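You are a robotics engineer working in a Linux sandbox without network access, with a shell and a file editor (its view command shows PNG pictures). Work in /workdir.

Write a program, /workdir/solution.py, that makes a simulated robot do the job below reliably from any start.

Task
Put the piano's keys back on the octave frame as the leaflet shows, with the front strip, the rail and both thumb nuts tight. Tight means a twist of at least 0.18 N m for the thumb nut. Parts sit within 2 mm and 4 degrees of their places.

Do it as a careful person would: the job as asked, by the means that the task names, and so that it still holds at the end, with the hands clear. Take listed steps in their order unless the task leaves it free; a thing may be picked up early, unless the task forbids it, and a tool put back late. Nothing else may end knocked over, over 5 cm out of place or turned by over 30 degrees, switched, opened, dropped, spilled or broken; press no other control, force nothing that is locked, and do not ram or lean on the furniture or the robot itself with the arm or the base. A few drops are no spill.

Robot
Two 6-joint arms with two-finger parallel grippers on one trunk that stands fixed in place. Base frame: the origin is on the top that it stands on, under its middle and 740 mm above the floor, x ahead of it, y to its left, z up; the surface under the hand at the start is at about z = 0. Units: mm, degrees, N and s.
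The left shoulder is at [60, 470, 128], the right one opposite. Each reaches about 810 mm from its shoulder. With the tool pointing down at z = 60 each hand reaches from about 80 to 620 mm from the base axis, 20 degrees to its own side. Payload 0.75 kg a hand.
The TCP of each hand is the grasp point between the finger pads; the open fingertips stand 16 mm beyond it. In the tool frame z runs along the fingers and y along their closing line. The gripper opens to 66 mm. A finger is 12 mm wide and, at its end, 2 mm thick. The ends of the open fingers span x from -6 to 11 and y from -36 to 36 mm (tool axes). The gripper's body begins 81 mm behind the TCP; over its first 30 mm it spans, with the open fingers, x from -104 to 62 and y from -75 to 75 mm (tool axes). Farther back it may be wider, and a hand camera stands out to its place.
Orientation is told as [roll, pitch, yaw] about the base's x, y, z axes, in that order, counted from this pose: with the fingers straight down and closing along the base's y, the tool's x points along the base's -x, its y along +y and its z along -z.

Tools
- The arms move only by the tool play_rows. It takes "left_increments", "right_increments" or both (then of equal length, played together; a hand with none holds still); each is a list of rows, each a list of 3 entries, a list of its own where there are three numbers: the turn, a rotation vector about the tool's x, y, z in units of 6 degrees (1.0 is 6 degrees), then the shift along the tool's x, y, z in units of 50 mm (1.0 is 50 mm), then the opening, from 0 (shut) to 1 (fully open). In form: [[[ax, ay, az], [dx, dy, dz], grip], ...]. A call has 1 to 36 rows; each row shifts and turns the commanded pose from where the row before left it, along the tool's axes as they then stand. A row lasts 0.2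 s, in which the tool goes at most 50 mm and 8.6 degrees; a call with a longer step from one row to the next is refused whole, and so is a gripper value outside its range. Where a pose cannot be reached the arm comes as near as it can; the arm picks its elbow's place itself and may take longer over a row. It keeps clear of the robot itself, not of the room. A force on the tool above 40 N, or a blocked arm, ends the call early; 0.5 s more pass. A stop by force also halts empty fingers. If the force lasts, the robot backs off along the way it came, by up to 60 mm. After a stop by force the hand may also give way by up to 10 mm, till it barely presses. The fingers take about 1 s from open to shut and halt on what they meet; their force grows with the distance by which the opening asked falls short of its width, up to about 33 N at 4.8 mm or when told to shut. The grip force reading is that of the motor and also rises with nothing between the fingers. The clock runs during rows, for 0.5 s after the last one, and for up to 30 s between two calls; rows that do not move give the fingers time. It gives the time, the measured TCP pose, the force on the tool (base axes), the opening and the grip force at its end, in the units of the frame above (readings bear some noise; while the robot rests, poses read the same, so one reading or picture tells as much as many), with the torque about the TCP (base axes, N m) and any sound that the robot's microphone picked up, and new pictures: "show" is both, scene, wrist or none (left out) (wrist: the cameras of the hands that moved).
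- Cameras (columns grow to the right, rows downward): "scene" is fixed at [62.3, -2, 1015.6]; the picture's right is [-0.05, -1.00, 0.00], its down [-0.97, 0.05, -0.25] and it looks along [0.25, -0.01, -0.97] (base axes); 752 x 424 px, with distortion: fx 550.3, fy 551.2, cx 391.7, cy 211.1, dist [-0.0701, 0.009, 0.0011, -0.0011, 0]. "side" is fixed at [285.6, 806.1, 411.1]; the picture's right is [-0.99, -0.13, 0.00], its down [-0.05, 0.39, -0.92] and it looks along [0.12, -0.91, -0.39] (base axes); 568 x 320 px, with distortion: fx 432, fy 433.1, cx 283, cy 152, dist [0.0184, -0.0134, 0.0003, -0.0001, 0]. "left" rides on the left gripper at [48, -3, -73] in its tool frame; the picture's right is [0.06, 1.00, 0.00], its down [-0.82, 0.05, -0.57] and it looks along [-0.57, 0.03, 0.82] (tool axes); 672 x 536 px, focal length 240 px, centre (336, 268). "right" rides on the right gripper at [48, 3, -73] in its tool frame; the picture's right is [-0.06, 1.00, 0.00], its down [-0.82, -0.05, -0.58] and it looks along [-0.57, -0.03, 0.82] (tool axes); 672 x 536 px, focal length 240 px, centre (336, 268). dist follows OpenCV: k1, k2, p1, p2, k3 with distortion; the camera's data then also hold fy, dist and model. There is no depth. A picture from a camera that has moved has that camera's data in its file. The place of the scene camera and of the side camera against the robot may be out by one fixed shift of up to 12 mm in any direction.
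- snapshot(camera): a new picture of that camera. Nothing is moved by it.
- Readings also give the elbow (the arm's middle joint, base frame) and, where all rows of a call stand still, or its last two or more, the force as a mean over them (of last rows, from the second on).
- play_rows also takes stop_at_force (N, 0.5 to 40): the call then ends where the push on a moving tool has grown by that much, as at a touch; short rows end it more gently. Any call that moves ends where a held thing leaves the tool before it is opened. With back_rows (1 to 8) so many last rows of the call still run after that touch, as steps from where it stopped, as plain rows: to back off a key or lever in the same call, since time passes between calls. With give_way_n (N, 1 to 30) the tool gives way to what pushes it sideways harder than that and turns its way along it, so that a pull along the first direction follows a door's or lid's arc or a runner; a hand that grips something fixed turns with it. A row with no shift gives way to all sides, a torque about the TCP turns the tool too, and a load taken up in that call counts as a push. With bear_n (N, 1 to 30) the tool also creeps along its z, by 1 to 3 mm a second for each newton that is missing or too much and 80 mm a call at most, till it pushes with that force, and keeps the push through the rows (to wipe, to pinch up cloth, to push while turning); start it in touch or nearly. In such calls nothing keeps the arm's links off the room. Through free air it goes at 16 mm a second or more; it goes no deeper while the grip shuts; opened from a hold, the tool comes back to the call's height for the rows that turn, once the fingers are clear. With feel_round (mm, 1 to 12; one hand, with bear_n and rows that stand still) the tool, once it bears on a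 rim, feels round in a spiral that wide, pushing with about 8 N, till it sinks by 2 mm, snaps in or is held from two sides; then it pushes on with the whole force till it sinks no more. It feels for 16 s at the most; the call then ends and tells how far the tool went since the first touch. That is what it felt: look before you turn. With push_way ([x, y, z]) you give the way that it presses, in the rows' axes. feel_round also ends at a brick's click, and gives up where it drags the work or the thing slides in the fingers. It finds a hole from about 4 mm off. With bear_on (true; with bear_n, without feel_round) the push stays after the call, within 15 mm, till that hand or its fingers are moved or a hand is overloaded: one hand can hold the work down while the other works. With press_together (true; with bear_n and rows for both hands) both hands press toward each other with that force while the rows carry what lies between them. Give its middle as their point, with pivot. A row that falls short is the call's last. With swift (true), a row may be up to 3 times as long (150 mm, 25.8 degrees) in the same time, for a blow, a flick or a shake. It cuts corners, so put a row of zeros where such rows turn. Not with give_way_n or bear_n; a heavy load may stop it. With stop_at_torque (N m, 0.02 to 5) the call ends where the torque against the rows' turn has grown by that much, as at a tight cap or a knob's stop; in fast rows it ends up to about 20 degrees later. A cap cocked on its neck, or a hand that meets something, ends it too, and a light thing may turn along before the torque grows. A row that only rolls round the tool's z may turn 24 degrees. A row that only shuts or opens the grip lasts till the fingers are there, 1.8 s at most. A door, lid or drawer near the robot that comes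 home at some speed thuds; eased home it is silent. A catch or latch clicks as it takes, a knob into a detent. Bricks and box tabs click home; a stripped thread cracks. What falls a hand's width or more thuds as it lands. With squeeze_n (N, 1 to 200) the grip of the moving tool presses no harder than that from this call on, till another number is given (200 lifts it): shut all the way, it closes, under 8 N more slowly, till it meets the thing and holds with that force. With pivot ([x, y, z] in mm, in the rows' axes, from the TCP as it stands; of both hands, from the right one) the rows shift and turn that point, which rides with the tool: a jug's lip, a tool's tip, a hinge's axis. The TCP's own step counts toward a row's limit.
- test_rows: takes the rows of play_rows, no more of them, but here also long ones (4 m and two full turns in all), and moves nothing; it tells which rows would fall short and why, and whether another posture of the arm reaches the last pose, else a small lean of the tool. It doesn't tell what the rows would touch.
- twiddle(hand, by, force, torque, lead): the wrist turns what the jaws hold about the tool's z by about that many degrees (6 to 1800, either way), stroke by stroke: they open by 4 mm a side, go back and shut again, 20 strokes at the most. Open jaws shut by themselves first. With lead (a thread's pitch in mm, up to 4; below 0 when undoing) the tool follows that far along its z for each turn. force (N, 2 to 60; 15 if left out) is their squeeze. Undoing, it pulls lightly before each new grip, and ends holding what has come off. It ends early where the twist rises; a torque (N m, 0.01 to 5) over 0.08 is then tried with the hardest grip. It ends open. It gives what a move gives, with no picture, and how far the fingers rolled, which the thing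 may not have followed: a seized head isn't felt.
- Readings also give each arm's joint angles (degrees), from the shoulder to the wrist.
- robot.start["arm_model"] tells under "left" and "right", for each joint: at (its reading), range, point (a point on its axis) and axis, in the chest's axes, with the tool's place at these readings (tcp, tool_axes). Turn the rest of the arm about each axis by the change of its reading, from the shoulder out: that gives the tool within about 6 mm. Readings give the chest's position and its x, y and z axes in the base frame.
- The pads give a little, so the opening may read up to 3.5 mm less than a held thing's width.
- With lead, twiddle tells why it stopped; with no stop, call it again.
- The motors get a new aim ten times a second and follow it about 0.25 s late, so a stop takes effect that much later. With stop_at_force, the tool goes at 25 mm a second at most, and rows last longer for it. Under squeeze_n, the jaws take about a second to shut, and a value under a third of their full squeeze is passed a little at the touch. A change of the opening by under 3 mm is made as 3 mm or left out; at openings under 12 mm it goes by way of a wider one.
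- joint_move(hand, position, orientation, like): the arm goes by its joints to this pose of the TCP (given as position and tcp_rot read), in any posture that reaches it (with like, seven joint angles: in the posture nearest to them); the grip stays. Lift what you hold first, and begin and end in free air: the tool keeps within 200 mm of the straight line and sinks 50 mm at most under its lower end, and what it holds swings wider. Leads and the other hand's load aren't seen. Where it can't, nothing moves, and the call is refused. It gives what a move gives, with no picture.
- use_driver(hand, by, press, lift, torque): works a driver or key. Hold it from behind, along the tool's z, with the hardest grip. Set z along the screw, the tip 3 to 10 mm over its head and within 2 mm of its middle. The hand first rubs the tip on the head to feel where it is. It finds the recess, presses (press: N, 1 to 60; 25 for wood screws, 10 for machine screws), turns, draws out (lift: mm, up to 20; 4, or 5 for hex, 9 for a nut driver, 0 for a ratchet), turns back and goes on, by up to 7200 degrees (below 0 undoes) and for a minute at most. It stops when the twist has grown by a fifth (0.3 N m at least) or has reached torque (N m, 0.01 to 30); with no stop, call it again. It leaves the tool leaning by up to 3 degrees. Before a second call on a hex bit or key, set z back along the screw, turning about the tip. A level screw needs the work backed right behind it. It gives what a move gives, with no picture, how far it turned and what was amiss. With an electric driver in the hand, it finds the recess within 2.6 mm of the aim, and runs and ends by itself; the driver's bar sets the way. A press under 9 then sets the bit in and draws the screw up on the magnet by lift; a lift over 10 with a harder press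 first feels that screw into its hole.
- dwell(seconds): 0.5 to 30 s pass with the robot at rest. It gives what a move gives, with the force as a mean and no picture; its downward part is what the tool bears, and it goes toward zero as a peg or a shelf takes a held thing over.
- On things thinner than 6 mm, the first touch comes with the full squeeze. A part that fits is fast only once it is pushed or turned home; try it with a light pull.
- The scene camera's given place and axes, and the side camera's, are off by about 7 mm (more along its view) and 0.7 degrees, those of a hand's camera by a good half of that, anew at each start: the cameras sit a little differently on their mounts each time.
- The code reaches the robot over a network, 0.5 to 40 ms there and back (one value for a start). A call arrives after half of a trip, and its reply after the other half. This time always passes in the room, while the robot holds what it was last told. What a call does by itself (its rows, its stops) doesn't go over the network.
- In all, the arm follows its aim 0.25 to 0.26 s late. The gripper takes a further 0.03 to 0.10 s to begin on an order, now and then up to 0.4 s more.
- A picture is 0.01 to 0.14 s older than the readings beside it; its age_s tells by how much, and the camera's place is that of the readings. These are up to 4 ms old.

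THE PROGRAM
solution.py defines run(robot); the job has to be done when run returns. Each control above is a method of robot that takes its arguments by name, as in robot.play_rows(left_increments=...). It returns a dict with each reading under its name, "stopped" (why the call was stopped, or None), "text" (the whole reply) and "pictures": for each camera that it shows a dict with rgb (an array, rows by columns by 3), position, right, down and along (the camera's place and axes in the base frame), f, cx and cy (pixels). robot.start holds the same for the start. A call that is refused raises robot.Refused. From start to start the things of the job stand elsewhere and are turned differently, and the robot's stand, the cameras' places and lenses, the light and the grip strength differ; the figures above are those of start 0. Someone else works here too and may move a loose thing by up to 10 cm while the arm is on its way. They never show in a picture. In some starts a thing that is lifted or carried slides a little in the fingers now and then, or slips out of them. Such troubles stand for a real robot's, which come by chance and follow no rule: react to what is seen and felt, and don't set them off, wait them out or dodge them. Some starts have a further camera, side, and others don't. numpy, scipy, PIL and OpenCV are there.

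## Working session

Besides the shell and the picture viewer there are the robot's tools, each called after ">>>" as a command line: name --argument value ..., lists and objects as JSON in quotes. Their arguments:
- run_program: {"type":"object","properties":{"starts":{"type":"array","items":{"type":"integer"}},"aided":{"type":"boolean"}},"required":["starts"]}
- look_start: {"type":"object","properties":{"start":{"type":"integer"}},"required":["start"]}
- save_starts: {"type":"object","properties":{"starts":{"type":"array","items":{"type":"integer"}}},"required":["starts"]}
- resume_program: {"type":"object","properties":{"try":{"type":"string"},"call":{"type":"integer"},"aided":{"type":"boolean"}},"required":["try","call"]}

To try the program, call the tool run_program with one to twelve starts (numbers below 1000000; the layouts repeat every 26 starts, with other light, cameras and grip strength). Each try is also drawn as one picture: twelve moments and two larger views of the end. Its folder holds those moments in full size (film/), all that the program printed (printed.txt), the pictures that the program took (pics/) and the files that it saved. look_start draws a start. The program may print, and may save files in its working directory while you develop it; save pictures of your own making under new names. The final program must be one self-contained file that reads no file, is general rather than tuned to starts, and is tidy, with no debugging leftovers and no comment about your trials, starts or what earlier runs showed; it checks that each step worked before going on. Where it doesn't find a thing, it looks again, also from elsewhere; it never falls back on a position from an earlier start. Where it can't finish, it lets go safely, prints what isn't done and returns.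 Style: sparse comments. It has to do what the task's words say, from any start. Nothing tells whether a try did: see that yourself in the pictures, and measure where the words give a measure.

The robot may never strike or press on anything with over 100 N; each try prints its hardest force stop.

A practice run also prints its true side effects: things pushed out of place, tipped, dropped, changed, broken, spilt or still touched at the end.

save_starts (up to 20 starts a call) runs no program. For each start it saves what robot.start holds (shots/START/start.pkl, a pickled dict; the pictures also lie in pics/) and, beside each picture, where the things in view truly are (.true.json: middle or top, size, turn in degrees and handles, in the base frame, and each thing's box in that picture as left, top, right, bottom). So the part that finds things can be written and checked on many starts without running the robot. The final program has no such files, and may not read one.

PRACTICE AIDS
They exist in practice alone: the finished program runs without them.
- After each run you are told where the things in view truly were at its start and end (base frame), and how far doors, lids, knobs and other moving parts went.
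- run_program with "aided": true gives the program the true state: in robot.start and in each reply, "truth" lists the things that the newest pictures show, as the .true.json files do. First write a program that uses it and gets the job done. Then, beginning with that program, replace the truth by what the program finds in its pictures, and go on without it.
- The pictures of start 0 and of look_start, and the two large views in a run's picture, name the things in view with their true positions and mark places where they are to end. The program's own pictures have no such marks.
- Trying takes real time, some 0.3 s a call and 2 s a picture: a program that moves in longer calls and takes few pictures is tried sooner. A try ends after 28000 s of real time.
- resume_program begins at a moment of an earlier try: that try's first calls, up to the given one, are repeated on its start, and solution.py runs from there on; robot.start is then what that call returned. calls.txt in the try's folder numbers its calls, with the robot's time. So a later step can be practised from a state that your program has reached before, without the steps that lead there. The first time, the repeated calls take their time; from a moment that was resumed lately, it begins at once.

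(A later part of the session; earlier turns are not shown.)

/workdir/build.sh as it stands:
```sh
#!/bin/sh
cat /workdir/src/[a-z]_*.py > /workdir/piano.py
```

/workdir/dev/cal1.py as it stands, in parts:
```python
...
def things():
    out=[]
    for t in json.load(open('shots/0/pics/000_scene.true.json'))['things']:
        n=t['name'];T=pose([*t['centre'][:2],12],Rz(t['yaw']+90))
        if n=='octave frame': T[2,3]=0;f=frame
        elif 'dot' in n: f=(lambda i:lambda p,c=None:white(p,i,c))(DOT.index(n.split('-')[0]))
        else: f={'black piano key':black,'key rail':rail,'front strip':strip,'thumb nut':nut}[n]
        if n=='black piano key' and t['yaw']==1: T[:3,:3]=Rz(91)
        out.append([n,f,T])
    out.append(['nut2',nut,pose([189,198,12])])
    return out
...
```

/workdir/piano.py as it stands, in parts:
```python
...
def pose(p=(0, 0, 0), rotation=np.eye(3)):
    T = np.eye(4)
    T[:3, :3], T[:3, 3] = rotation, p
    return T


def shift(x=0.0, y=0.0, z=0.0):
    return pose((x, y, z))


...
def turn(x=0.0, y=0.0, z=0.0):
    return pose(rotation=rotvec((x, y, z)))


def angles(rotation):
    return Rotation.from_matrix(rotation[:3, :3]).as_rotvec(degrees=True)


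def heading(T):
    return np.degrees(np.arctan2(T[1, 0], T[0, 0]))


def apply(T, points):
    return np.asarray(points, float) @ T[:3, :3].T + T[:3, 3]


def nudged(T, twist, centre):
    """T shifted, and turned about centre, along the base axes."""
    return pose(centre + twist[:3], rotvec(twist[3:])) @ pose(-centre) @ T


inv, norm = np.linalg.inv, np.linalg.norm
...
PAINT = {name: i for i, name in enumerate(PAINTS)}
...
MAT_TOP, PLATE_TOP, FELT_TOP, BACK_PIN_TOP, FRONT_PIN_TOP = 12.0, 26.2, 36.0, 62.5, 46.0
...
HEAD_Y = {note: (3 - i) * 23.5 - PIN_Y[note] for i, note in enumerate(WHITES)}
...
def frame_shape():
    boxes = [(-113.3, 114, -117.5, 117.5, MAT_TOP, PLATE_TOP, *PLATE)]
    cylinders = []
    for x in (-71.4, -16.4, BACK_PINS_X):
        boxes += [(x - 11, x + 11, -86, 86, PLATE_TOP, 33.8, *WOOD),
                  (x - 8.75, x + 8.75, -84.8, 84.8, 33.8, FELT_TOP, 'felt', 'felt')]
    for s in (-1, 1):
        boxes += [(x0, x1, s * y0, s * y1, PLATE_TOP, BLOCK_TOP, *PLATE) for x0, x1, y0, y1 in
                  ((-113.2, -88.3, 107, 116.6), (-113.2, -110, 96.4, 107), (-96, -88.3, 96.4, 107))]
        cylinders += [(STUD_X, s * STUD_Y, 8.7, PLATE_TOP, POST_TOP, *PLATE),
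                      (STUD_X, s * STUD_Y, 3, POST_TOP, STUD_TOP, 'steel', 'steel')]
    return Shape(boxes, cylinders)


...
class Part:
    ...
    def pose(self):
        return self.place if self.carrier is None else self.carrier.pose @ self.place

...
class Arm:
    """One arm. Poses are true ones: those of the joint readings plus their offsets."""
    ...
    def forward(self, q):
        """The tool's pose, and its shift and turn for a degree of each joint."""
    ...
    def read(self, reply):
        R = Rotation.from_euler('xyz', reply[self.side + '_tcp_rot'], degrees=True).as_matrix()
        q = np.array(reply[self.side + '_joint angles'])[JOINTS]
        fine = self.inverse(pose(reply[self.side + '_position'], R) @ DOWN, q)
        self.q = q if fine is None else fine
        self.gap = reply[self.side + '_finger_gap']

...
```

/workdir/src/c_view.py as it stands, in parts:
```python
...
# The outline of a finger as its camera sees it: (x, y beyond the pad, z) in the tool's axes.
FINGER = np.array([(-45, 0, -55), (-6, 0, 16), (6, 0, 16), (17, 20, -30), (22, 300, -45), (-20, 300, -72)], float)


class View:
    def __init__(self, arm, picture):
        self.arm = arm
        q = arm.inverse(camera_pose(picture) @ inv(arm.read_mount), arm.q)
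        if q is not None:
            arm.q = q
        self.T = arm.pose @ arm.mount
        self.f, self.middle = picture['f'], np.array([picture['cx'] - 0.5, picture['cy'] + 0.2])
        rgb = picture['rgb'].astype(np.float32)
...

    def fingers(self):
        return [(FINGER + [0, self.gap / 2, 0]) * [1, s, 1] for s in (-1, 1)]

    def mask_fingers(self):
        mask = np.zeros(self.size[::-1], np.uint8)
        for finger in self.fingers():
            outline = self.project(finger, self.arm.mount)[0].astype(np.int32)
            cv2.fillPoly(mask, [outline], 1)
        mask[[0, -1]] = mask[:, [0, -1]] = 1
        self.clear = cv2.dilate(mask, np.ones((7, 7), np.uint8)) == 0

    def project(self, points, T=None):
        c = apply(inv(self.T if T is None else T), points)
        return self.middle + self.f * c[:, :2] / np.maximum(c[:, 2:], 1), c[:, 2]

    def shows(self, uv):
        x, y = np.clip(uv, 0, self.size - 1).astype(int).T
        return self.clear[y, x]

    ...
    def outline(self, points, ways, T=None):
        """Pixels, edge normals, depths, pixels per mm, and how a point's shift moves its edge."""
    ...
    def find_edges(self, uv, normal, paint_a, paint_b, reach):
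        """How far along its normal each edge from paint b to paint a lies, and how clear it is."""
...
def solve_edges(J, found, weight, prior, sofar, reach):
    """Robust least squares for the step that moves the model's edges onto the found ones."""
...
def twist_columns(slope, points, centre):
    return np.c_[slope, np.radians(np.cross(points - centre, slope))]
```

```bash
cd /workdir
python - <<'E'
s=open('src/c_view.py').read()
a=s.index('FINGER = ');b=s.index('class View')
s=s[:a]+'''FINGER = np.array([(-36, 12, -70), (-36, 8.5, -50), (0.1, -0.1, 15.2), (10.1, 0.2, 16.2),
                   (18, 23.4, -29.5), (25, 23.4, -40), (25, 300, -40), (-36, 300, -70)])
FINGER_EDGES = np.array([(FINGER[3], (15, 14.5, -12)), (FINGER[2], FINGER[3]), ((-6, 1.6, -1), FINGER[2])])


'''+s[b:]
s=s.replace('''    def fingers(self):
        return [(FINGER + [0, self.gap / 2, 0]) * [1, s, 1] for s in (-1, 1)]

''','').replace('''        for finger in self.fingers():
''','''        for s in (-1, 1):
            finger = (FINGER + [0, self.gap / 2, 0]) * [1, s, 1]
''')
s+='''def calibrate_mount(view):
    """Finds where the camera sits on its hand, from the fingertips against the table."""
    points, ways = [], []
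    for s in (-1, 1):
        for a, b in (FINGER_EDGES + [0, view.gap / 2, 0]) * [1, s, 1]:
            points.append(a + np.linspace(0.2, 0.8, 10)[:, None] * (b - a))
            ways.append(np.tile(s * (b - a) / norm(b - a), (10, 1)))
    points, ways = np.vstack(points), np.vstack(ways)
    start = view.arm.read_mount
    blue = view.log[..., 2] - 0.7 * view.log[..., 0]
    normal = view.outline(points, ways, start)[1]
    tries = np.mgrid[-13:13:21j, -13:13:21j, -13:13:21j].reshape(3, -1).T
    uv = view.project((points - tries[:, None]).reshape(-1, 3), start)[0].reshape(len(tries), -1, 2)
    outside, inside = (blue[tuple(np.round(uv + d * normal).astype(int).T[::-1])] for d in (3, -3))
    x = np.r_[tries[(outside - inside).mean(0).argmax()], 0, 0, 0]
    prior = np.diag(np.array([4, 4, 4, 0.35, 0.35, 0.35]) ** -2.0) * 0.1
    table, finger = (np.full(len(points), PAINT[name]) for name in ('table', 'finger'))
    for reach in (5, 3, 2):
        mount = nudged(start, x, start[:3, 3])
        uv, normal, _, _, slope = view.outline(points, ways, mount)
        found, weight = view.find_edges(uv, normal, table, finger, reach)
        J = -twist_columns(slope, points, mount[:3, 3])
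        step, _, good = solve_edges(J, found, weight, prior, x, reach)
        x += step
    if good.mean() < 0.7:
        return False
    view.arm.mount = nudged(start, x, start[:3, 3])
    return True


'''
open('src/c_view.py','w').write(s)
E
cat > src/d_scene.py <<'E'
# ---------------------------------------------------------------- the model of the scene

# How far a part may be from where it is believed: shifts and turns in its carrier's axes.
LYING = 3, 3, 0.1, 0.05, 0.05, 2
SEATED = 0.3, 0.3, 0.3, 0.2, 0.2, 0.15
HELD = 3, 0.6, 1.5, 0.7, 2, 0.5
ANYHOW = 3, 3, 4, 3, 3, 2


class Scene:
    def __init__(self, arms):
        self.arms = arms
        self.frame = None
        self.mat = None
        self.parts = []
        # Covariance of both arms' joint offsets and of the frame's x, y and heading.
        self.doubt = np.diag(np.array([1, 1, 1, 3, 3, 3] * 2 + [30, 30, 6.0]) ** 2)

    def on_mat(self, points, margin=0.0):
        if self.mat is None:
            return np.ones(len(points), bool)
        place, half = self.mat
        return (abs(apply(inv(place), points)[:, :2]) < half + margin).all(1)

    def cast(self, view, uv, things):
        """Depth, paint and thing (-1 for the ground) at these pixels."""
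        eye, rays = view.T[:3, 3], view.rays(uv)
        fall = np.maximum(-rays[:, 2], 1e-3)
        mat = self.on_mat(eye + rays * ((eye[2] - MAT_TOP) / fall)[:, None])
        depth = (eye[2] - MAT_TOP * mat + 0.5) / fall
        paint, owner = np.where(mat, PAINT['mat'], PAINT['table']), np.full(len(uv), -1)
        for i, thing in enumerate(things):
            T = thing.pose
            d, p = thing.shape.cast(apply(inv(T), eye), rays @ T[:3, :3])
            nearer = d < depth
            depth[nearer], paint[nearer], owner[nearer] = d[nearer], p[nearer], i
        return depth, paint, owner

    def edges(self, view, things):
        """Points on the edges that the picture should show."""
        poses = [thing.pose for thing in things]
        points = np.vstack([apply(T, t.shape.points) for t, T in zip(things, poses)])
        ways = np.vstack([t.shape.ways @ T[:3, :3].T for t, T in zip(things, poses)])
        owner = np.repeat(np.arange(len(things)), [len(t.shape.lots) for t in things])
        lots = np.concatenate([t.shape.lots for t in things])
        uv, normal, depth, scale, slope = view.outline(points, ways)
        k = np.flatnonzero((depth > 20) & view.shows(uv) & (scale > 0.2) & (lots < scale * 0.3))
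        spots = uv[k] + np.array([0.3, -0.3, 1.7, -1.7])[:, None, None] * normal[k]
        met, paint, _ = (a.reshape(4, -1) for a in self.cast(view, spots.reshape(-1, 2), things))
        shown = ((abs(met[:2].min(0) - depth[k]) < 0.012 * depth[k])
                 & (paint[0] != paint[1]) & (paint[:2] == paint[2:]).all(0))
        k = k[shown]
        return points[k], uv[k], normal[k], slope[k], owner[k], paint[0, shown], paint[1, shown]

    def things_for(self, view):
        return [self.frame] + [p for p in self.parts if p.carrier in (None, self.frame, view.arm)]

    def fit(self, view, reaches=(8, 5, 3, 2), free=None, things=None):
        """Moves the arm's offsets and the things until their edges lie on the picture's.
        Returns for each thing the share of its edges that was found, and their number."""
        arm, frame, free = view.arm, self.frame, free or {}
        things = things or self.things_for(view)
        own = slice(0, 6) if arm is self.arms[0] else slice(6, 12)
        moved = inv(arm.last_seen) @ arm.pose
        doubt = self.doubt + np.diag([0] * 12 + [0.01, 0.01, 1e-4])
        doubt[own, own] += np.eye(6) * (0.002 + (norm(moved[:3, 3]) + 3 * norm(angles(moved))) / 1e4)
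        spreads = [free.get(p, {None: LYING, frame: SEATED, arm: HELD}[p.carrier]) for p in things[1:]]
        prior = block_diag(inv(doubt), np.diag(np.ravel(spreads) ** -2.0))
        offsets, places = [a.offset for a in self.arms], [t.place for t in things]

        def assume(x):
            for a, offset, change in zip(self.arms, offsets, (x[:6], x[6:12])):
                a.offset = offset + change
            twists = np.r_[x[12:14], 0, 0, 0, x[14:]].reshape(-1, 6)
            for thing, place, twist in zip(things, places, twists):
                thing.place = nudged(place, twist, apply(place, thing.shape.centre))
            view.T = arm.pose @ arm.mount

        x = np.zeros(len(prior))
        assume(x)
        for reach in reaches:
            points, uv, normal, slope, owner, paint_a, paint_b = self.edges(view, things)
            if len(points) < 20:
                assume(0 * x)
                return {thing: (0.0, 0) for thing in things}
            found, weight = view.find_edges(uv, normal, paint_a, paint_b, reach)
            tool, joints = arm.forward(arm.q + arm.offset)
            J = np.zeros((len(points), len(x)))
            J[:, own] = -twist_columns(slope, points, tool[:3, 3]) @ joints
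            for i, thing in enumerate(things):
                k = owner == i
                if thing is frame or thing.carrier is frame:
                    J[k, 12:15] = twist_columns(slope[k], points[k], frame.centre)[:, [0, 1, 5]]
                if thing.carrier is arm:
                    J[k, own] = 0
                if i:
                    axes = thing.carrier.pose[:3, :3] if thing.carrier else np.eye(3)
                    J[k, 9 + 6 * i:15 + 6 * i] = (
                        twist_columns(slope[k], points[k], thing.centre) @ block_diag(axes, axes))
            step, information, good = solve_edges(J, found, weight, prior, x, reach)
            x += step
            assume(x)
        match = {t: (good[owner == i].sum() / max(1, (owner == i).sum()), (owner == i).sum())
                 for i, t in enumerate(things)}
        standing = [things[i].carrier is not arm for i in owner]
        if good[standing].sum() < 0.45 * sum(standing):
            assume(0 * x)
            return {thing: (0.0, count) for thing, (_, count) in match.items()}
        for thing, place in zip(things[1:], places[1:]):
            share, count = match[thing]
            if share < 0.5 or count < 12 or (thing.carrier is frame and thing not in free):
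                thing.place = place
        self.doubt, arm.last_seen = inv(information)[:15, :15], arm.pose
        return match


E
./build.sh
cat > dev/util.py <<'E'
import sys,pickle,glob,types,json,time;sys.path.insert(0,'/workdir')
import piano
from piano import *
np.set_printoptions(precision=2,suppress=True,linewidth=200)
DOT=dict(zip(['red','orange','yellow','green','blue','purple','pink'],'CDEFGAB'))
def truth_parts(things):
    out=[]
    for t in things:
        n=t['name'];T=pose([*t['centre'][:2],12])@turn(z=t['yaw']+90)
        if n=='octave frame': T[2,3]=0;k='frame'
        elif 'dot' in n: k=DOT[n.split('-')[0]];T=T@shift(85.5,-HEAD_Y[k])
        else: k={'black piano key':'black','key rail':'rail','front strip':'strip','thumb nut':'nut'}[n]
        if k=='black': T=T@shift(59.2)
        if k in('rail','strip'): T=T@turn(z=90)
        out.append(Part(k,T))
    return out
def draw(scene,v,S=1.5,things=None):
    im=(np.exp(v.log)-25)[...,::-1].clip(0,255);im[~v.clear]=im[~v.clear]*.8+[0,0,40];im=cv2.resize(im.astype('u1'),None,fx=S,fy=S,interpolation=cv2.INTER_CUBIC)
    pts,uv,n,sl,own,pa,pb=scene.edges(v,things or scene.things_for(v))
    if len(uv):
        d,w=v.find_edges(uv,n,pa,pb,2)
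        for p,ok in zip(uv,(abs(d)<1)&(w>.1)): cv2.circle(im,tuple(np.round((p+.5)*S*8-4).astype(int)),7,(255,255,0) if ok else (255,0,255),-1,cv2.LINE_AA,3)
    return im
def sheet(ims,cols,f='/workdir/tmp/a.jpg'):
    ims=list(ims)
    while len(ims)%cols: ims.append(ims[0]*0)
    cv2.imwrite(f,np.vstack([np.hstack(ims[i:i+cols]) for i in range(0,len(ims),cols)]),[1,88])
E
cat > dev/t1.py <<'E'
from util import *
ims=[];stats=[]
for f in sorted(glob.glob('runs/011_*/log.pkl')):
    st,out=pickle.load(open(f,'rb'));sid=f.split('start')[1].split('/')[0]
    arms=[Arm(types.SimpleNamespace(start=st),s) for s in('left','right')];sc=Scene(arms)
    th=truth_parts(json.load(open(f'shots/{sid}/pics/000_scene.true.json'))['things']);sc.frame=th[0];sc.parts=th[1:];F0=sc.frame.pose
    sc.mat=(F0@shift(34),np.array([171,400]));sc.doubt[12:,12:]=np.diag([1,1,.3])
    for a in arms: a.read(out[0]);ok=calibrate_mount(View(a,out[0]['pictures'][a.side]));print(sid,ok,a.mount[:3,3])
    for k in(3,2,4):
      for a in arms:
        a.read(out[k]);v=View(a,out[k]['pictures'][a.side]);t=time.time()
        if k==3:
            red=v.log[...,0]-v.log[...,1];best=-9;P=apply(F0,[(x,y,36) for x in(-71.4,-16.4,93.5) for y in np.linspace(-80,80,9)]);Q=apply(F0,[(x,y,36) for x in(-71.4,-16.4,93.5) for y in(-92,92)]*3)
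            for d in np.mgrid[-6:6:17j,-6:6:17j,-6:6:7j].reshape(3,-1).T:
                T=a.forward(a.q+np.r_[0,0,0,d])[0]@a.mount;u=v.project(np.r_[P,Q],T)[0].clip(0,535).astype(int);r=np.minimum(red[u[:,1],u[:,0]],.8);s=r[:27].sum()-r[27:].sum()*.5
                if s>best: best=s;bd=d
            a.offset=np.r_[0,0,0,bd];m=sc.fit(v,(16,12,8,5,3,2))
        else: m=sc.fit(v)
        print(' ',k,a.side[0],a.offset,' '.join(f'{p.kind[:2]}{s*10:.0f}' for p,(s,c) in m.items() if c>12),round(time.time()-t,1))
        if sid in('13','9') and k>2: ims.append(draw(sc,v,1)[:330])
        uv=np.mgrid[4:668:2,4:300:2].reshape(2,-1).T.astype(float);uv=uv[v.shows(uv)];T=sc.things_for(v)
        pa=np.array([sc.cast(v,uv+d,T)[1] for d in((0,0),(1.5,1.5),(-1.5,1.5),(1.5,-1.5),(-1.5,-1.5))]);ok=(pa==pa[0]).all(0)
        g=v.T[:3,3]+v.rays(uv)*(v.T[2,3]/-v.rays(uv)[:,2:]);ok&=sc.on_mat(g,40)&(g[:,0]<520)
        u=uv[ok].astype(int);stats.append((sid,a.side,k,pa[0][ok],v.log[u[:,1],u[:,0]]))
pickle.dump(stats,open('tmp/stats.pkl','wb'));sheet(ims,2)
E
python dev/t1.py | head -42
```

```text
1 True [ 46.49  -2.95 -72.97]
1 True [ 50.19   1.19 -68.68]
  3 l [ 1.04  0.23  0.15 -2.89 -1.65  1.72] fr9 C9 bl10 D9 E10 F10 G9 bl8 A9 bl9 B9 st10 ra10 nu8 0.8
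  3 r [-0.84  1.23 -1.21 -1.33  2.39 -1.56] fr9 C10 bl9 D7 bl10 E9 F9 bl9 bl9 A9 bl10 B10 st9 ra9 0.7
  2 l [ 1.07  0.15  0.27 -2.88 -1.83  1.6 ] fr8 C9 D10 E7 G9 A9 B10 st10 nu8 0.3
  2 r [-0.96  1.11 -0.68 -1.56  2.16 -1.42] fr9 bl10 D9 bl10 F9 bl9 bl9 A10 bl9 ra7 0.3
  4 l [ 1.15  0.11  0.37 -2.8  -1.86  1.79] fr8 C10 E9 G10 A10 B10 st10 ra8 0.2
  4 r [-0.52  1.13 -0.83 -1.39  1.89 -1.09] fr9 bl10 D10 bl10 F10 bl10 bl9 bl10 st8 ra8 0.2
11 True [ 42.42  -3.47 -73.17]
11 True [ 44.17   2.72 -67.84]
  3 l [ 1.62  0.19  0.84 -5.53 -2.24 -2.41] fr9 C10 bl10 D10 E10 F10 G9 bl8 A10 B9 st10 ra10 0.7
  3 r [-1.6   0.78 -1.01  2.11  1.54 -1.14] fr9 C10 bl10 D7 bl9 E9 F9 bl10 bl9 A9 bl10 B10 st10 ra10 0.8
  2 l [ 1.8   0.4   0.63 -5.76 -2.24 -2.28] fr8 C10 E7 G9 A9 B10 st9 ra8 nu9 0.2
  2 r [-1.8   0.54 -0.35  2.04  1.22 -1.1 ] fr9 bl9 D9 bl10 F9 bl9 bl9 A9 bl8 ra8 0.2
  4 l [ 2.    0.36  0.59 -5.62 -2.17 -1.98] fr7 C10 E9 G10 A10 B10 st10 ra9 0.2
  4 r [-1.48  0.4  -0.41  2.25  1.02 -0.88] fr9 bl10 D10 bl10 F10 bl10 bl9 A10 bl10 st8 ra9 0.2
12 True [ 45.48  -6.12 -72.87]
12 True [ 51.67   8.23 -72.93]
  3 l [ 0.92  0.44 -0.18 -4.07 -0.18 -0.3 ] fr9 C9 bl10 D8 E9 F10 G9 bl8 A9 bl9 B9 st10 ra10 nu7 0.9
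  3 r [-0.84  0.03 -0.15  2.79 -0.43  2.04] fr9 C10 bl10 D9 bl10 E9 F9 bl10 G9 bl8 A9 bl10 B9 st10 ra10 0.9
  2 l [ 0.91  0.46 -0.08 -4.27 -0.25 -0.26] fr7 C9 D10 E9 G8 A9 B9 st10 nu7 0.3
  2 r [-0.86 -0.15  0.04  2.83 -0.53  1.95] fr8 bl10 D9 bl9 E10 F9 bl10 bl9 A9 bl8 B9 ra9 0.2
  4 l [ 1.15  0.47 -0.08 -4.07 -0.33  0.06] fr6 C10 E9 G10 A10 B10 st10 ra10 0.2
  4 r [-0.96 -0.28  0.13  2.81 -0.6   1.89] fr8 bl10 D10 bl10 F10 bl10 bl9 A10 bl9 st7 ra10 0.2
13 True [ 44.29  -7.55 -67.13]
13 True [ 46.86   0.88 -70.51]
  3 l [ 0.01 -0.83  1.39  2.5  -3.68 -0.68] fr10 C9 bl9 D9 bl10 E9 F9 bl10 G9 bl8 A9 bl9 B9 st10 ra9 nu8 1.0
  3 r [-0.38  0.09  0.21 -0.42 -0.37  0.82] fr9 C10 bl9 D9 bl9 E10 F8 bl9 bl9 A9 bl10 B10 st8 ra9 0.6
  2 l [ 0.07 -0.71  0.85  2.59 -3.52 -0.87] fr8 C9 bl10 D9 E9 F10 G9 A9 B9 st10 ra8 nu6 0.3
  2 r [-0.31  0.02  0.29 -0.59 -0.45  0.98] fr9 bl9 D9 bl10 F9 bl10 bl9 A10 bl9 ra9 0.2
  4 l [-0.15 -0.8   1.07  2.46 -3.45 -0.91] fr8 C10 D10 E10 G10 bl10 A6 bl10 B10 st10 ra8 0.2
  4 r [-0.13  0.04  0.25 -0.53 -0.45  1.24] fr9 bl10 D10 bl10 F10 bl10 bl9 bl9 ra8 0.2
17 True [ 45.16  -4.09 -72.1 ]
17 True [ 50.92   3.04 -74.83]
  3 l [ 0.13  0.2  -0.04 -1.85 -0.39 -0.03] fr9 C9 bl10 D9 E10 F10 G9 bl8 A9 bl10 B9 st10 ra9 nu5 0.8
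  3 r [-0.33  0.49 -0.5  -0.04  0.62  0.07] fr9 C10 bl10 D6 bl10 E8 F9 bl9 bl9 A9 bl9 B10 st10 ra9 0.7
  2 l [ 0.15  0.04  0.26 -2.01 -0.66 -0.04] fr8 C9 D10 E7 G9 A9 B9 st9 nu9 0.2
  2 r [-0.48  0.38 -0.2  -0.05  0.46  0.05] fr8 bl10 D9 bl9 E9 F9 bl9 bl9 A9 bl9 ra9 0.4
  4 l [ 0.36  0.07  0.26 -1.86 -0.7   0.25] fr7 C10 E9 G10 A10 B10 st10 ra8 0.2
  4 r [-0.33  0.3  -0.15  0.09  0.37  0.11] fr9 bl9 D10 bl9 F10 bl10 bl9 bl10 st10 ra8 0.2
2 True [ 48.17  -5.25 -65.77]
2 True [ 47.45  -0.51 -76.89]
```

```bash
cd /workdir; ls; ls src dev runs tmp; cat build.sh
```

```text
__pycache__
build.sh
dev
ex.py
kin.py
piano.py
pics
runs
shots
solution.py
src
start0
tmp
dev:
cal0.py
cal1.py
cal2.py
cal3.py
fing.py
kin1.py
t1.py
util.py

runs:
002_start1
004_start0
005_start0
006_start0
007_start0
008_start0
009_start0
010_start3
011_start1
011_start11
011_start12
011_start13
011_start17
011_start2
011_start5
011_start9

src:
a_geometry.py
b_arm.py
c_view.py
d_scene.py

tmp:
Ts.pkl
a.jpg
a.png
arms.py
b.jpg
ba.pkl
crop.py
f.py
fing.pkl
lay.py
m0.jpg
m18.jpg
m2.py
m9.jpg
mm.py
mont.py
ortho.py
stats.pkl
v0.jpg
v1.jpg
v10.jpg
v11.jpg
v12.jpg
v13.jpg
v14.jpg
v15.jpg
v16.jpg
v17.jpg
v18.jpg
v19.jpg
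v2.jpg
v20.jpg
v21.jpg
v22.jpg
v23.jpg
v24.jpg
v25.jpg
v26.jpg
v27.jpg
v28.jpg
v29.jpg
v3.jpg
v30.jpg
v4.jpg
v5.jpg
v6.jpg
v7.jpg
v8.jpg
v9.jpg
#!/bin/sh
cat /workdir/src/[a-z]_*.py > /workdir/piano.py
```

```bash
cd /workdir; cat src/a_geometry.py src/b_arm.py
```

```text
"""Puts a piano octave back together with two arms and their hand cameras.

A model of the frame and the parts is fitted to the edges in each picture. That
gives the parts' poses and the arms' true joint angles, and steers each part onto
its pins. Units: mm and degrees.
"""
import cv2
import numpy as np
from scipy.linalg import block_diag
from scipy.optimize import linear_sum_assignment
from scipy.spatial.transform import Rotation


class Trouble(Exception):
    """A step did not work out."""


# ---------------------------------------------------------------- poses

def pose(p=(0, 0, 0), rotation=np.eye(3)):
    T = np.eye(4)
    T[:3, :3], T[:3, 3] = rotation, p
    return T


def shift(x=0.0, y=0.0, z=0.0):
    return pose((x, y, z))


def rotvec(v):
    return Rotation.from_rotvec(v, degrees=True).as_matrix()


def turn(x=0.0, y=0.0, z=0.0):
    return pose(rotation=rotvec((x, y, z)))


def angles(rotation):
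    return Rotation.from_matrix(rotation[:3, :3]).as_rotvec(degrees=True)


def heading(T):
    return np.degrees(np.arctan2(T[1, 0], T[0, 0]))


def apply(T, points):
    return np.asarray(points, float) @ T[:3, :3].T + T[:3, 3]


def nudged(T, twist, centre):
    """T shifted, and turned about centre, along the base axes."""
    return pose(centre + twist[:3], rotvec(twist[3:])) @ pose(-centre) @ T


inv, norm = np.linalg.inv, np.linalg.norm
DOWN = turn(y=180)


# ---------------------------------------------------------------- the things

PAINTS = {
    'mat': (50, 105, 70), 'table': (105, 145, 195), 'finger': (55, 55, 58),
    'plate': (78, 74, 88), 'plate side': (45, 42, 52), 'felt': (175, 45, 60),
    'wood': (228, 195, 140), 'wood side': (140, 115, 60), 'hole': (45, 35, 20),
    'white': (232, 226, 232), 'white side': (150, 150, 150), 'black': (42, 42, 55),
    'steel': (170, 170, 180), 'brass': (175, 130, 30), 'brass side': (110, 85, 15),
    'brown': (130, 75, 45), 'brown side': (85, 45, 20),
    'C': (195, 40, 50), 'D': (235, 135, 65), 'E': (235, 200, 55), 'F': (55, 150, 80),
    'G': (55, 95, 200), 'A': (120, 65, 175), 'B': (235, 150, 190)}
PAINT = {name: i for i, name in enumerate(PAINTS)}
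COLOURS = np.log(np.array(list(PAINTS.values())) + 25.0)
PLATE, WOOD, WHITE = ('plate', 'plate side'), ('wood', 'wood side'), ('white', 'white side')


class Shape:
    """Boxes (x0, x1, y0, y1, z0, z1) and upright cylinders (x, y, r, z0, z1),
    each followed by the paints of its top and its sides."""

    def __init__(self, boxes, cylinders=()):
        self.boxes = np.sort(np.reshape([b[:6] for b in boxes], (-1, 3, 2)), axis=2)
        self.cylinders = np.reshape([c[:5] for c in cylinders], (-1, 5))
        self.paints = np.array([[PAINT[p] for p in s[-2:]] for s in (*boxes, *cylinders)])
        points, ways = [], []
        for box in self.boxes:
            for axis in range(3):
                count = int(np.ptp(box[axis]) / 1.2) + 1
                lines = [box[0], box[1], box[2]]
                lines[axis] = np.linspace(*box[axis], 2 * count + 1)[1::2]
                grid = np.stack(np.meshgrid(*lines, indexing='ij'), -1)
                points.append(np.moveaxis(grid, axis, 2).reshape(-1, 3))
                ways.append(np.tile(np.eye(3)[axis], (4 * count, 1)))
        for x, y, r, *levels in self.cylinders:
            a = np.linspace(0, 2 * np.pi, int(5 * r) + 2, endpoint=False)
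            for z in levels:
                points.append(np.c_[x + r * np.cos(a), y + r * np.sin(a), z + 0 * a])
                ways.append(np.c_[-np.sin(a), np.cos(a), 0 * a])
        self.points, self.ways = np.vstack(points), np.vstack(ways)
        self.lots = np.arange(len(self.points)) * 0.618034 % 1
        self.low, self.high = self.points.min(0), self.points.max(0)
        self.centre = (self.low + self.high) / 2

    def cast(self, eye, rays):
        """Depth and paint of what each ray meets."""
        depth, paint = np.full(len(rays), np.inf), np.zeros(len(rays), int)
        rays = np.where(abs(rays) < 1e-9, 1e-9, rays)
        a, b = (self.low - 0.2 - eye) / rays, (self.high + 0.2 - eye) / rays
        near = np.minimum(a, b).max(1) < np.maximum(a, b).min(1)
        if not near.any():
            return depth, paint
        d = rays[near].T
        a, b = ((self.boxes[..., k] - eye)[..., None] / d for k in (0, 1))
        enter, leave = np.minimum(a, b), np.maximum(a, b).min(1)
        x, y, r, z0, z1 = (self.cylinders - [*eye[:2], 0, eye[2], eye[2]]).T[..., None]
        slope, middle = d[0] ** 2 + d[1] ** 2, d[0] * x + d[1] * y
        half = np.sqrt(np.maximum(middle ** 2 - slope * (x * x + y * y - r * r), 0))
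        wall = np.vstack([enter[:, :2].max(1), (middle - half) / slope])
        lid = np.vstack([enter[:, 2], np.minimum(z0 / d[2], z1 / d[2])])
        leave = np.vstack([leave, np.minimum((middle + half) / slope, np.maximum(z0 / d[2], z1 / d[2]))])
        hit = np.maximum(wall, lid)
        hit[(hit >= leave) | (hit < 0)] = np.inf
        first = hit.argmin(0), np.arange(d.shape[1])
        depth[near] = hit[first]
        paint[near] = self.paints[first[0], (wall[first] > lid[first]).astype(int)]
        return depth, paint


# Frame coordinates: x to the back, y to the left, z from the table.
MAT_TOP, PLATE_TOP, FELT_TOP, BACK_PIN_TOP, FRONT_PIN_TOP = 12.0, 26.2, 36.0, 62.5, 46.0
BLOCK_TOP, POST_TOP, STUD_TOP = 47.7, 57.0, 83.0
BACK_PINS_X, STUD_X, STUD_Y, SLOT_X = 93.5, 66.5, 104.0, -103.0
NOTES = 'C', 'C#', 'D', 'D#', 'E', 'F', 'F#', 'G', 'G#', 'A', 'A#', 'B'
PIN_Y = dict(zip(NOTES, [75.2 - 14.1 * i for i in range(5)] + [5.04 - 13.43 * i for i in range(7)]))
WHITES = 'CDEFGAB'
HEAD_Y = {note: (3 - i) * 23.5 - PIN_Y[note] for i, note in enumerate(WHITES)}
DOT_X = -166.0


def frame_shape():
    boxes = [(-113.3, 114, -117.5, 117.5, MAT_TOP, PLATE_TOP, *PLATE)]
    cylinders = []
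    for x in (-71.4, -16.4, BACK_PINS_X):
        boxes += [(x - 11, x + 11, -86, 86, PLATE_TOP, 33.8, *WOOD),
                  (x - 8.75, x + 8.75, -84.8, 84.8, 33.8, FELT_TOP, 'felt', 'felt')]
    for s in (-1, 1):
        boxes += [(x0, x1, s * y0, s * y1, PLATE_TOP, BLOCK_TOP, *PLATE) for x0, x1, y0, y1 in
                  ((-113.2, -88.3, 107, 116.6), (-113.2, -110, 96.4, 107), (-96, -88.3, 96.4, 107))]
        cylinders += [(STUD_X, s * STUD_Y, 8.7, PLATE_TOP, POST_TOP, *PLATE),
                      (STUD_X, s * STUD_Y, 3, POST_TOP, STUD_TOP, 'steel', 'steel')]
    return Shape(boxes, cylinders)


def white_shape(note):
    """Like every key, with its origin under the hole for the back pin."""
    y, w = HEAD_Y[note], 6.6 if note in 'CDE' else 6.3
    return Shape([(-185, -134.7, y - 11.3, y + 11.3, 0, 18.2, *WOOD),
                  (-134.7, 15, -w, w, 0, 18.2, *WOOD),
                  (-186, -134.7, y - 11.3, y + 11.3, 18.2, 19.8, *WHITE),
                  (-134.7, -44.9, -w, w, 18.2, 19.8, *WHITE)],
                 [(0, 0, 2.4, 18, 18.22, 'hole', 'hole'), (DOT_X, y, 8, 19.6, 19.82, note, note)])


SHAPES = {note: white_shape(note) for note in WHITES}
SHAPES.update(
    frame=frame_shape(),
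    black=Shape([(-133.3, 15, -6.2, 6.2, 0, 18.2, *WOOD),
                 (-131.9, -47.2, -5.3, 5.3, 18.2, 31.6, 'black', 'black')],
                [(0, 0, 2.4, 18, 18.22, 'hole', 'hole')]),
    strip=Shape([(-106, 106, -5.8, 5.8, 0, 26, 'brown', 'brown side')]),
    rail=Shape([(-116, 116, -14, 14, 2, 14, *PLATE)],
               [(x, 0, 3.4, 13.8, 14.02, 'hole', 'hole') for x in (-STUD_Y, STUD_Y)]),
    nut=Shape([], [(0, 0, 14, 0, 17.8, 'brass', 'brass side'), (0, 0, 3, 17.6, 17.82, 'hole', 'hole')]))


class Part:
    def __init__(self, kind, place):
        self.kind, self.shape = kind, SHAPES[kind]
        self.place = place      # its pose in the base, or in its carrier
        self.carrier = None     # an arm or the frame

    @property
    def pose(self):
        return self.place if self.carrier is None else self.carrier.pose @ self.place

    @property
    def centre(self):
        return apply(self.pose, self.shape.centre)

    def attach(self, carrier):
        T = self.pose
        self.carrier = carrier
        self.place = T if carrier is None else inv(carrier.pose) @ T


# ---------------------------------------------------------------- the arms

FINGER_TIP = 16.0
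JOINTS = [0, 1, 3, 4, 5, 6]


def camera_pose(picture):
    axes = np.array([picture['right'], picture['down'], picture['along']]).T
    return pose(picture['position'], Rotation.from_matrix(axes).as_matrix())


class Arm:
    """One arm. Poses are true ones: those of the joint readings plus their offsets."""

    def __init__(self, robot, side):
        self.robot, self.side = robot, side
        self.sign = 1 if side == 'left' else -1
        start = robot.start
        model = start['arm_model'][side]
        self.chest = pose(start['chest position'], np.array(start['chest axes']).T)
        self.axes, self.pivots, self.zero, self.limits = (
            np.array(model[key], float)[JOINTS] for key in ('axis', 'point', 'at', 'range'))
        self.axes /= norm(self.axes, axis=1, keepdims=True)
        self.home = pose(model['tcp'], Rotation.from_matrix(np.array(model['tool_axes']).T).as_matrix())
        self.offset = np.zeros(6)
        self.read(start)
        self.command = self.q.copy()
        self.opening = 1.0
        self.read_mount = inv(self.forward(self.q)[0]) @ camera_pose(start['pictures'][side])
        self.mount = self.read_mount
        self.last_seen = self.pose
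        self.band = np.array([0.2, 0.5, 0.4, 0.15, 0.15, 0.15])
        self.slack, self.sag = np.zeros(6), np.zeros(6)

    def forward(self, q):
        """The tool's pose, and its shift and turn for a degree of each joint."""
        T, axes, pivots = self.chest, [], []
        for axis, pivot, R in zip(self.axes, self.pivots, rotvec(self.axes * (q - self.zero)[:, None])):
            axes.append(T[:3, :3] @ axis)
            pivots.append(apply(T, pivot))
            T = T @ pose(pivot - R @ pivot, R)
        T = T @ self.home
        return T, np.c_[np.radians(np.cross(axes, T[:3, 3] - pivots)), axes].T

    def inverse(self, goal, q):
        q = np.array(q, float)
        for _ in range(40):
            T, J = self.forward(q)
            step = np.linalg.solve(J, np.r_[goal[:3, 3] - T[:3, 3], angles(goal @ inv(T))])
            size = abs(step).max()
            q += step * min(1, 15 / max(size, 1e-9))
            if size < 1e-3:
                return q
        return None

    def read(self, reply):
        R = Rotation.from_euler('xyz', reply[self.side + '_tcp_rot'], degrees=True).as_matrix()
        q = np.array(reply[self.side + '_joint angles'])[JOINTS]
        fine = self.inverse(pose(reply[self.side + '_position'], R) @ DOWN, q)
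        self.q = q if fine is None else fine
        self.gap = reply[self.side + '_finger_gap']

    @property
    def pose(self):
        return self.forward(self.q + self.offset)[0]
```

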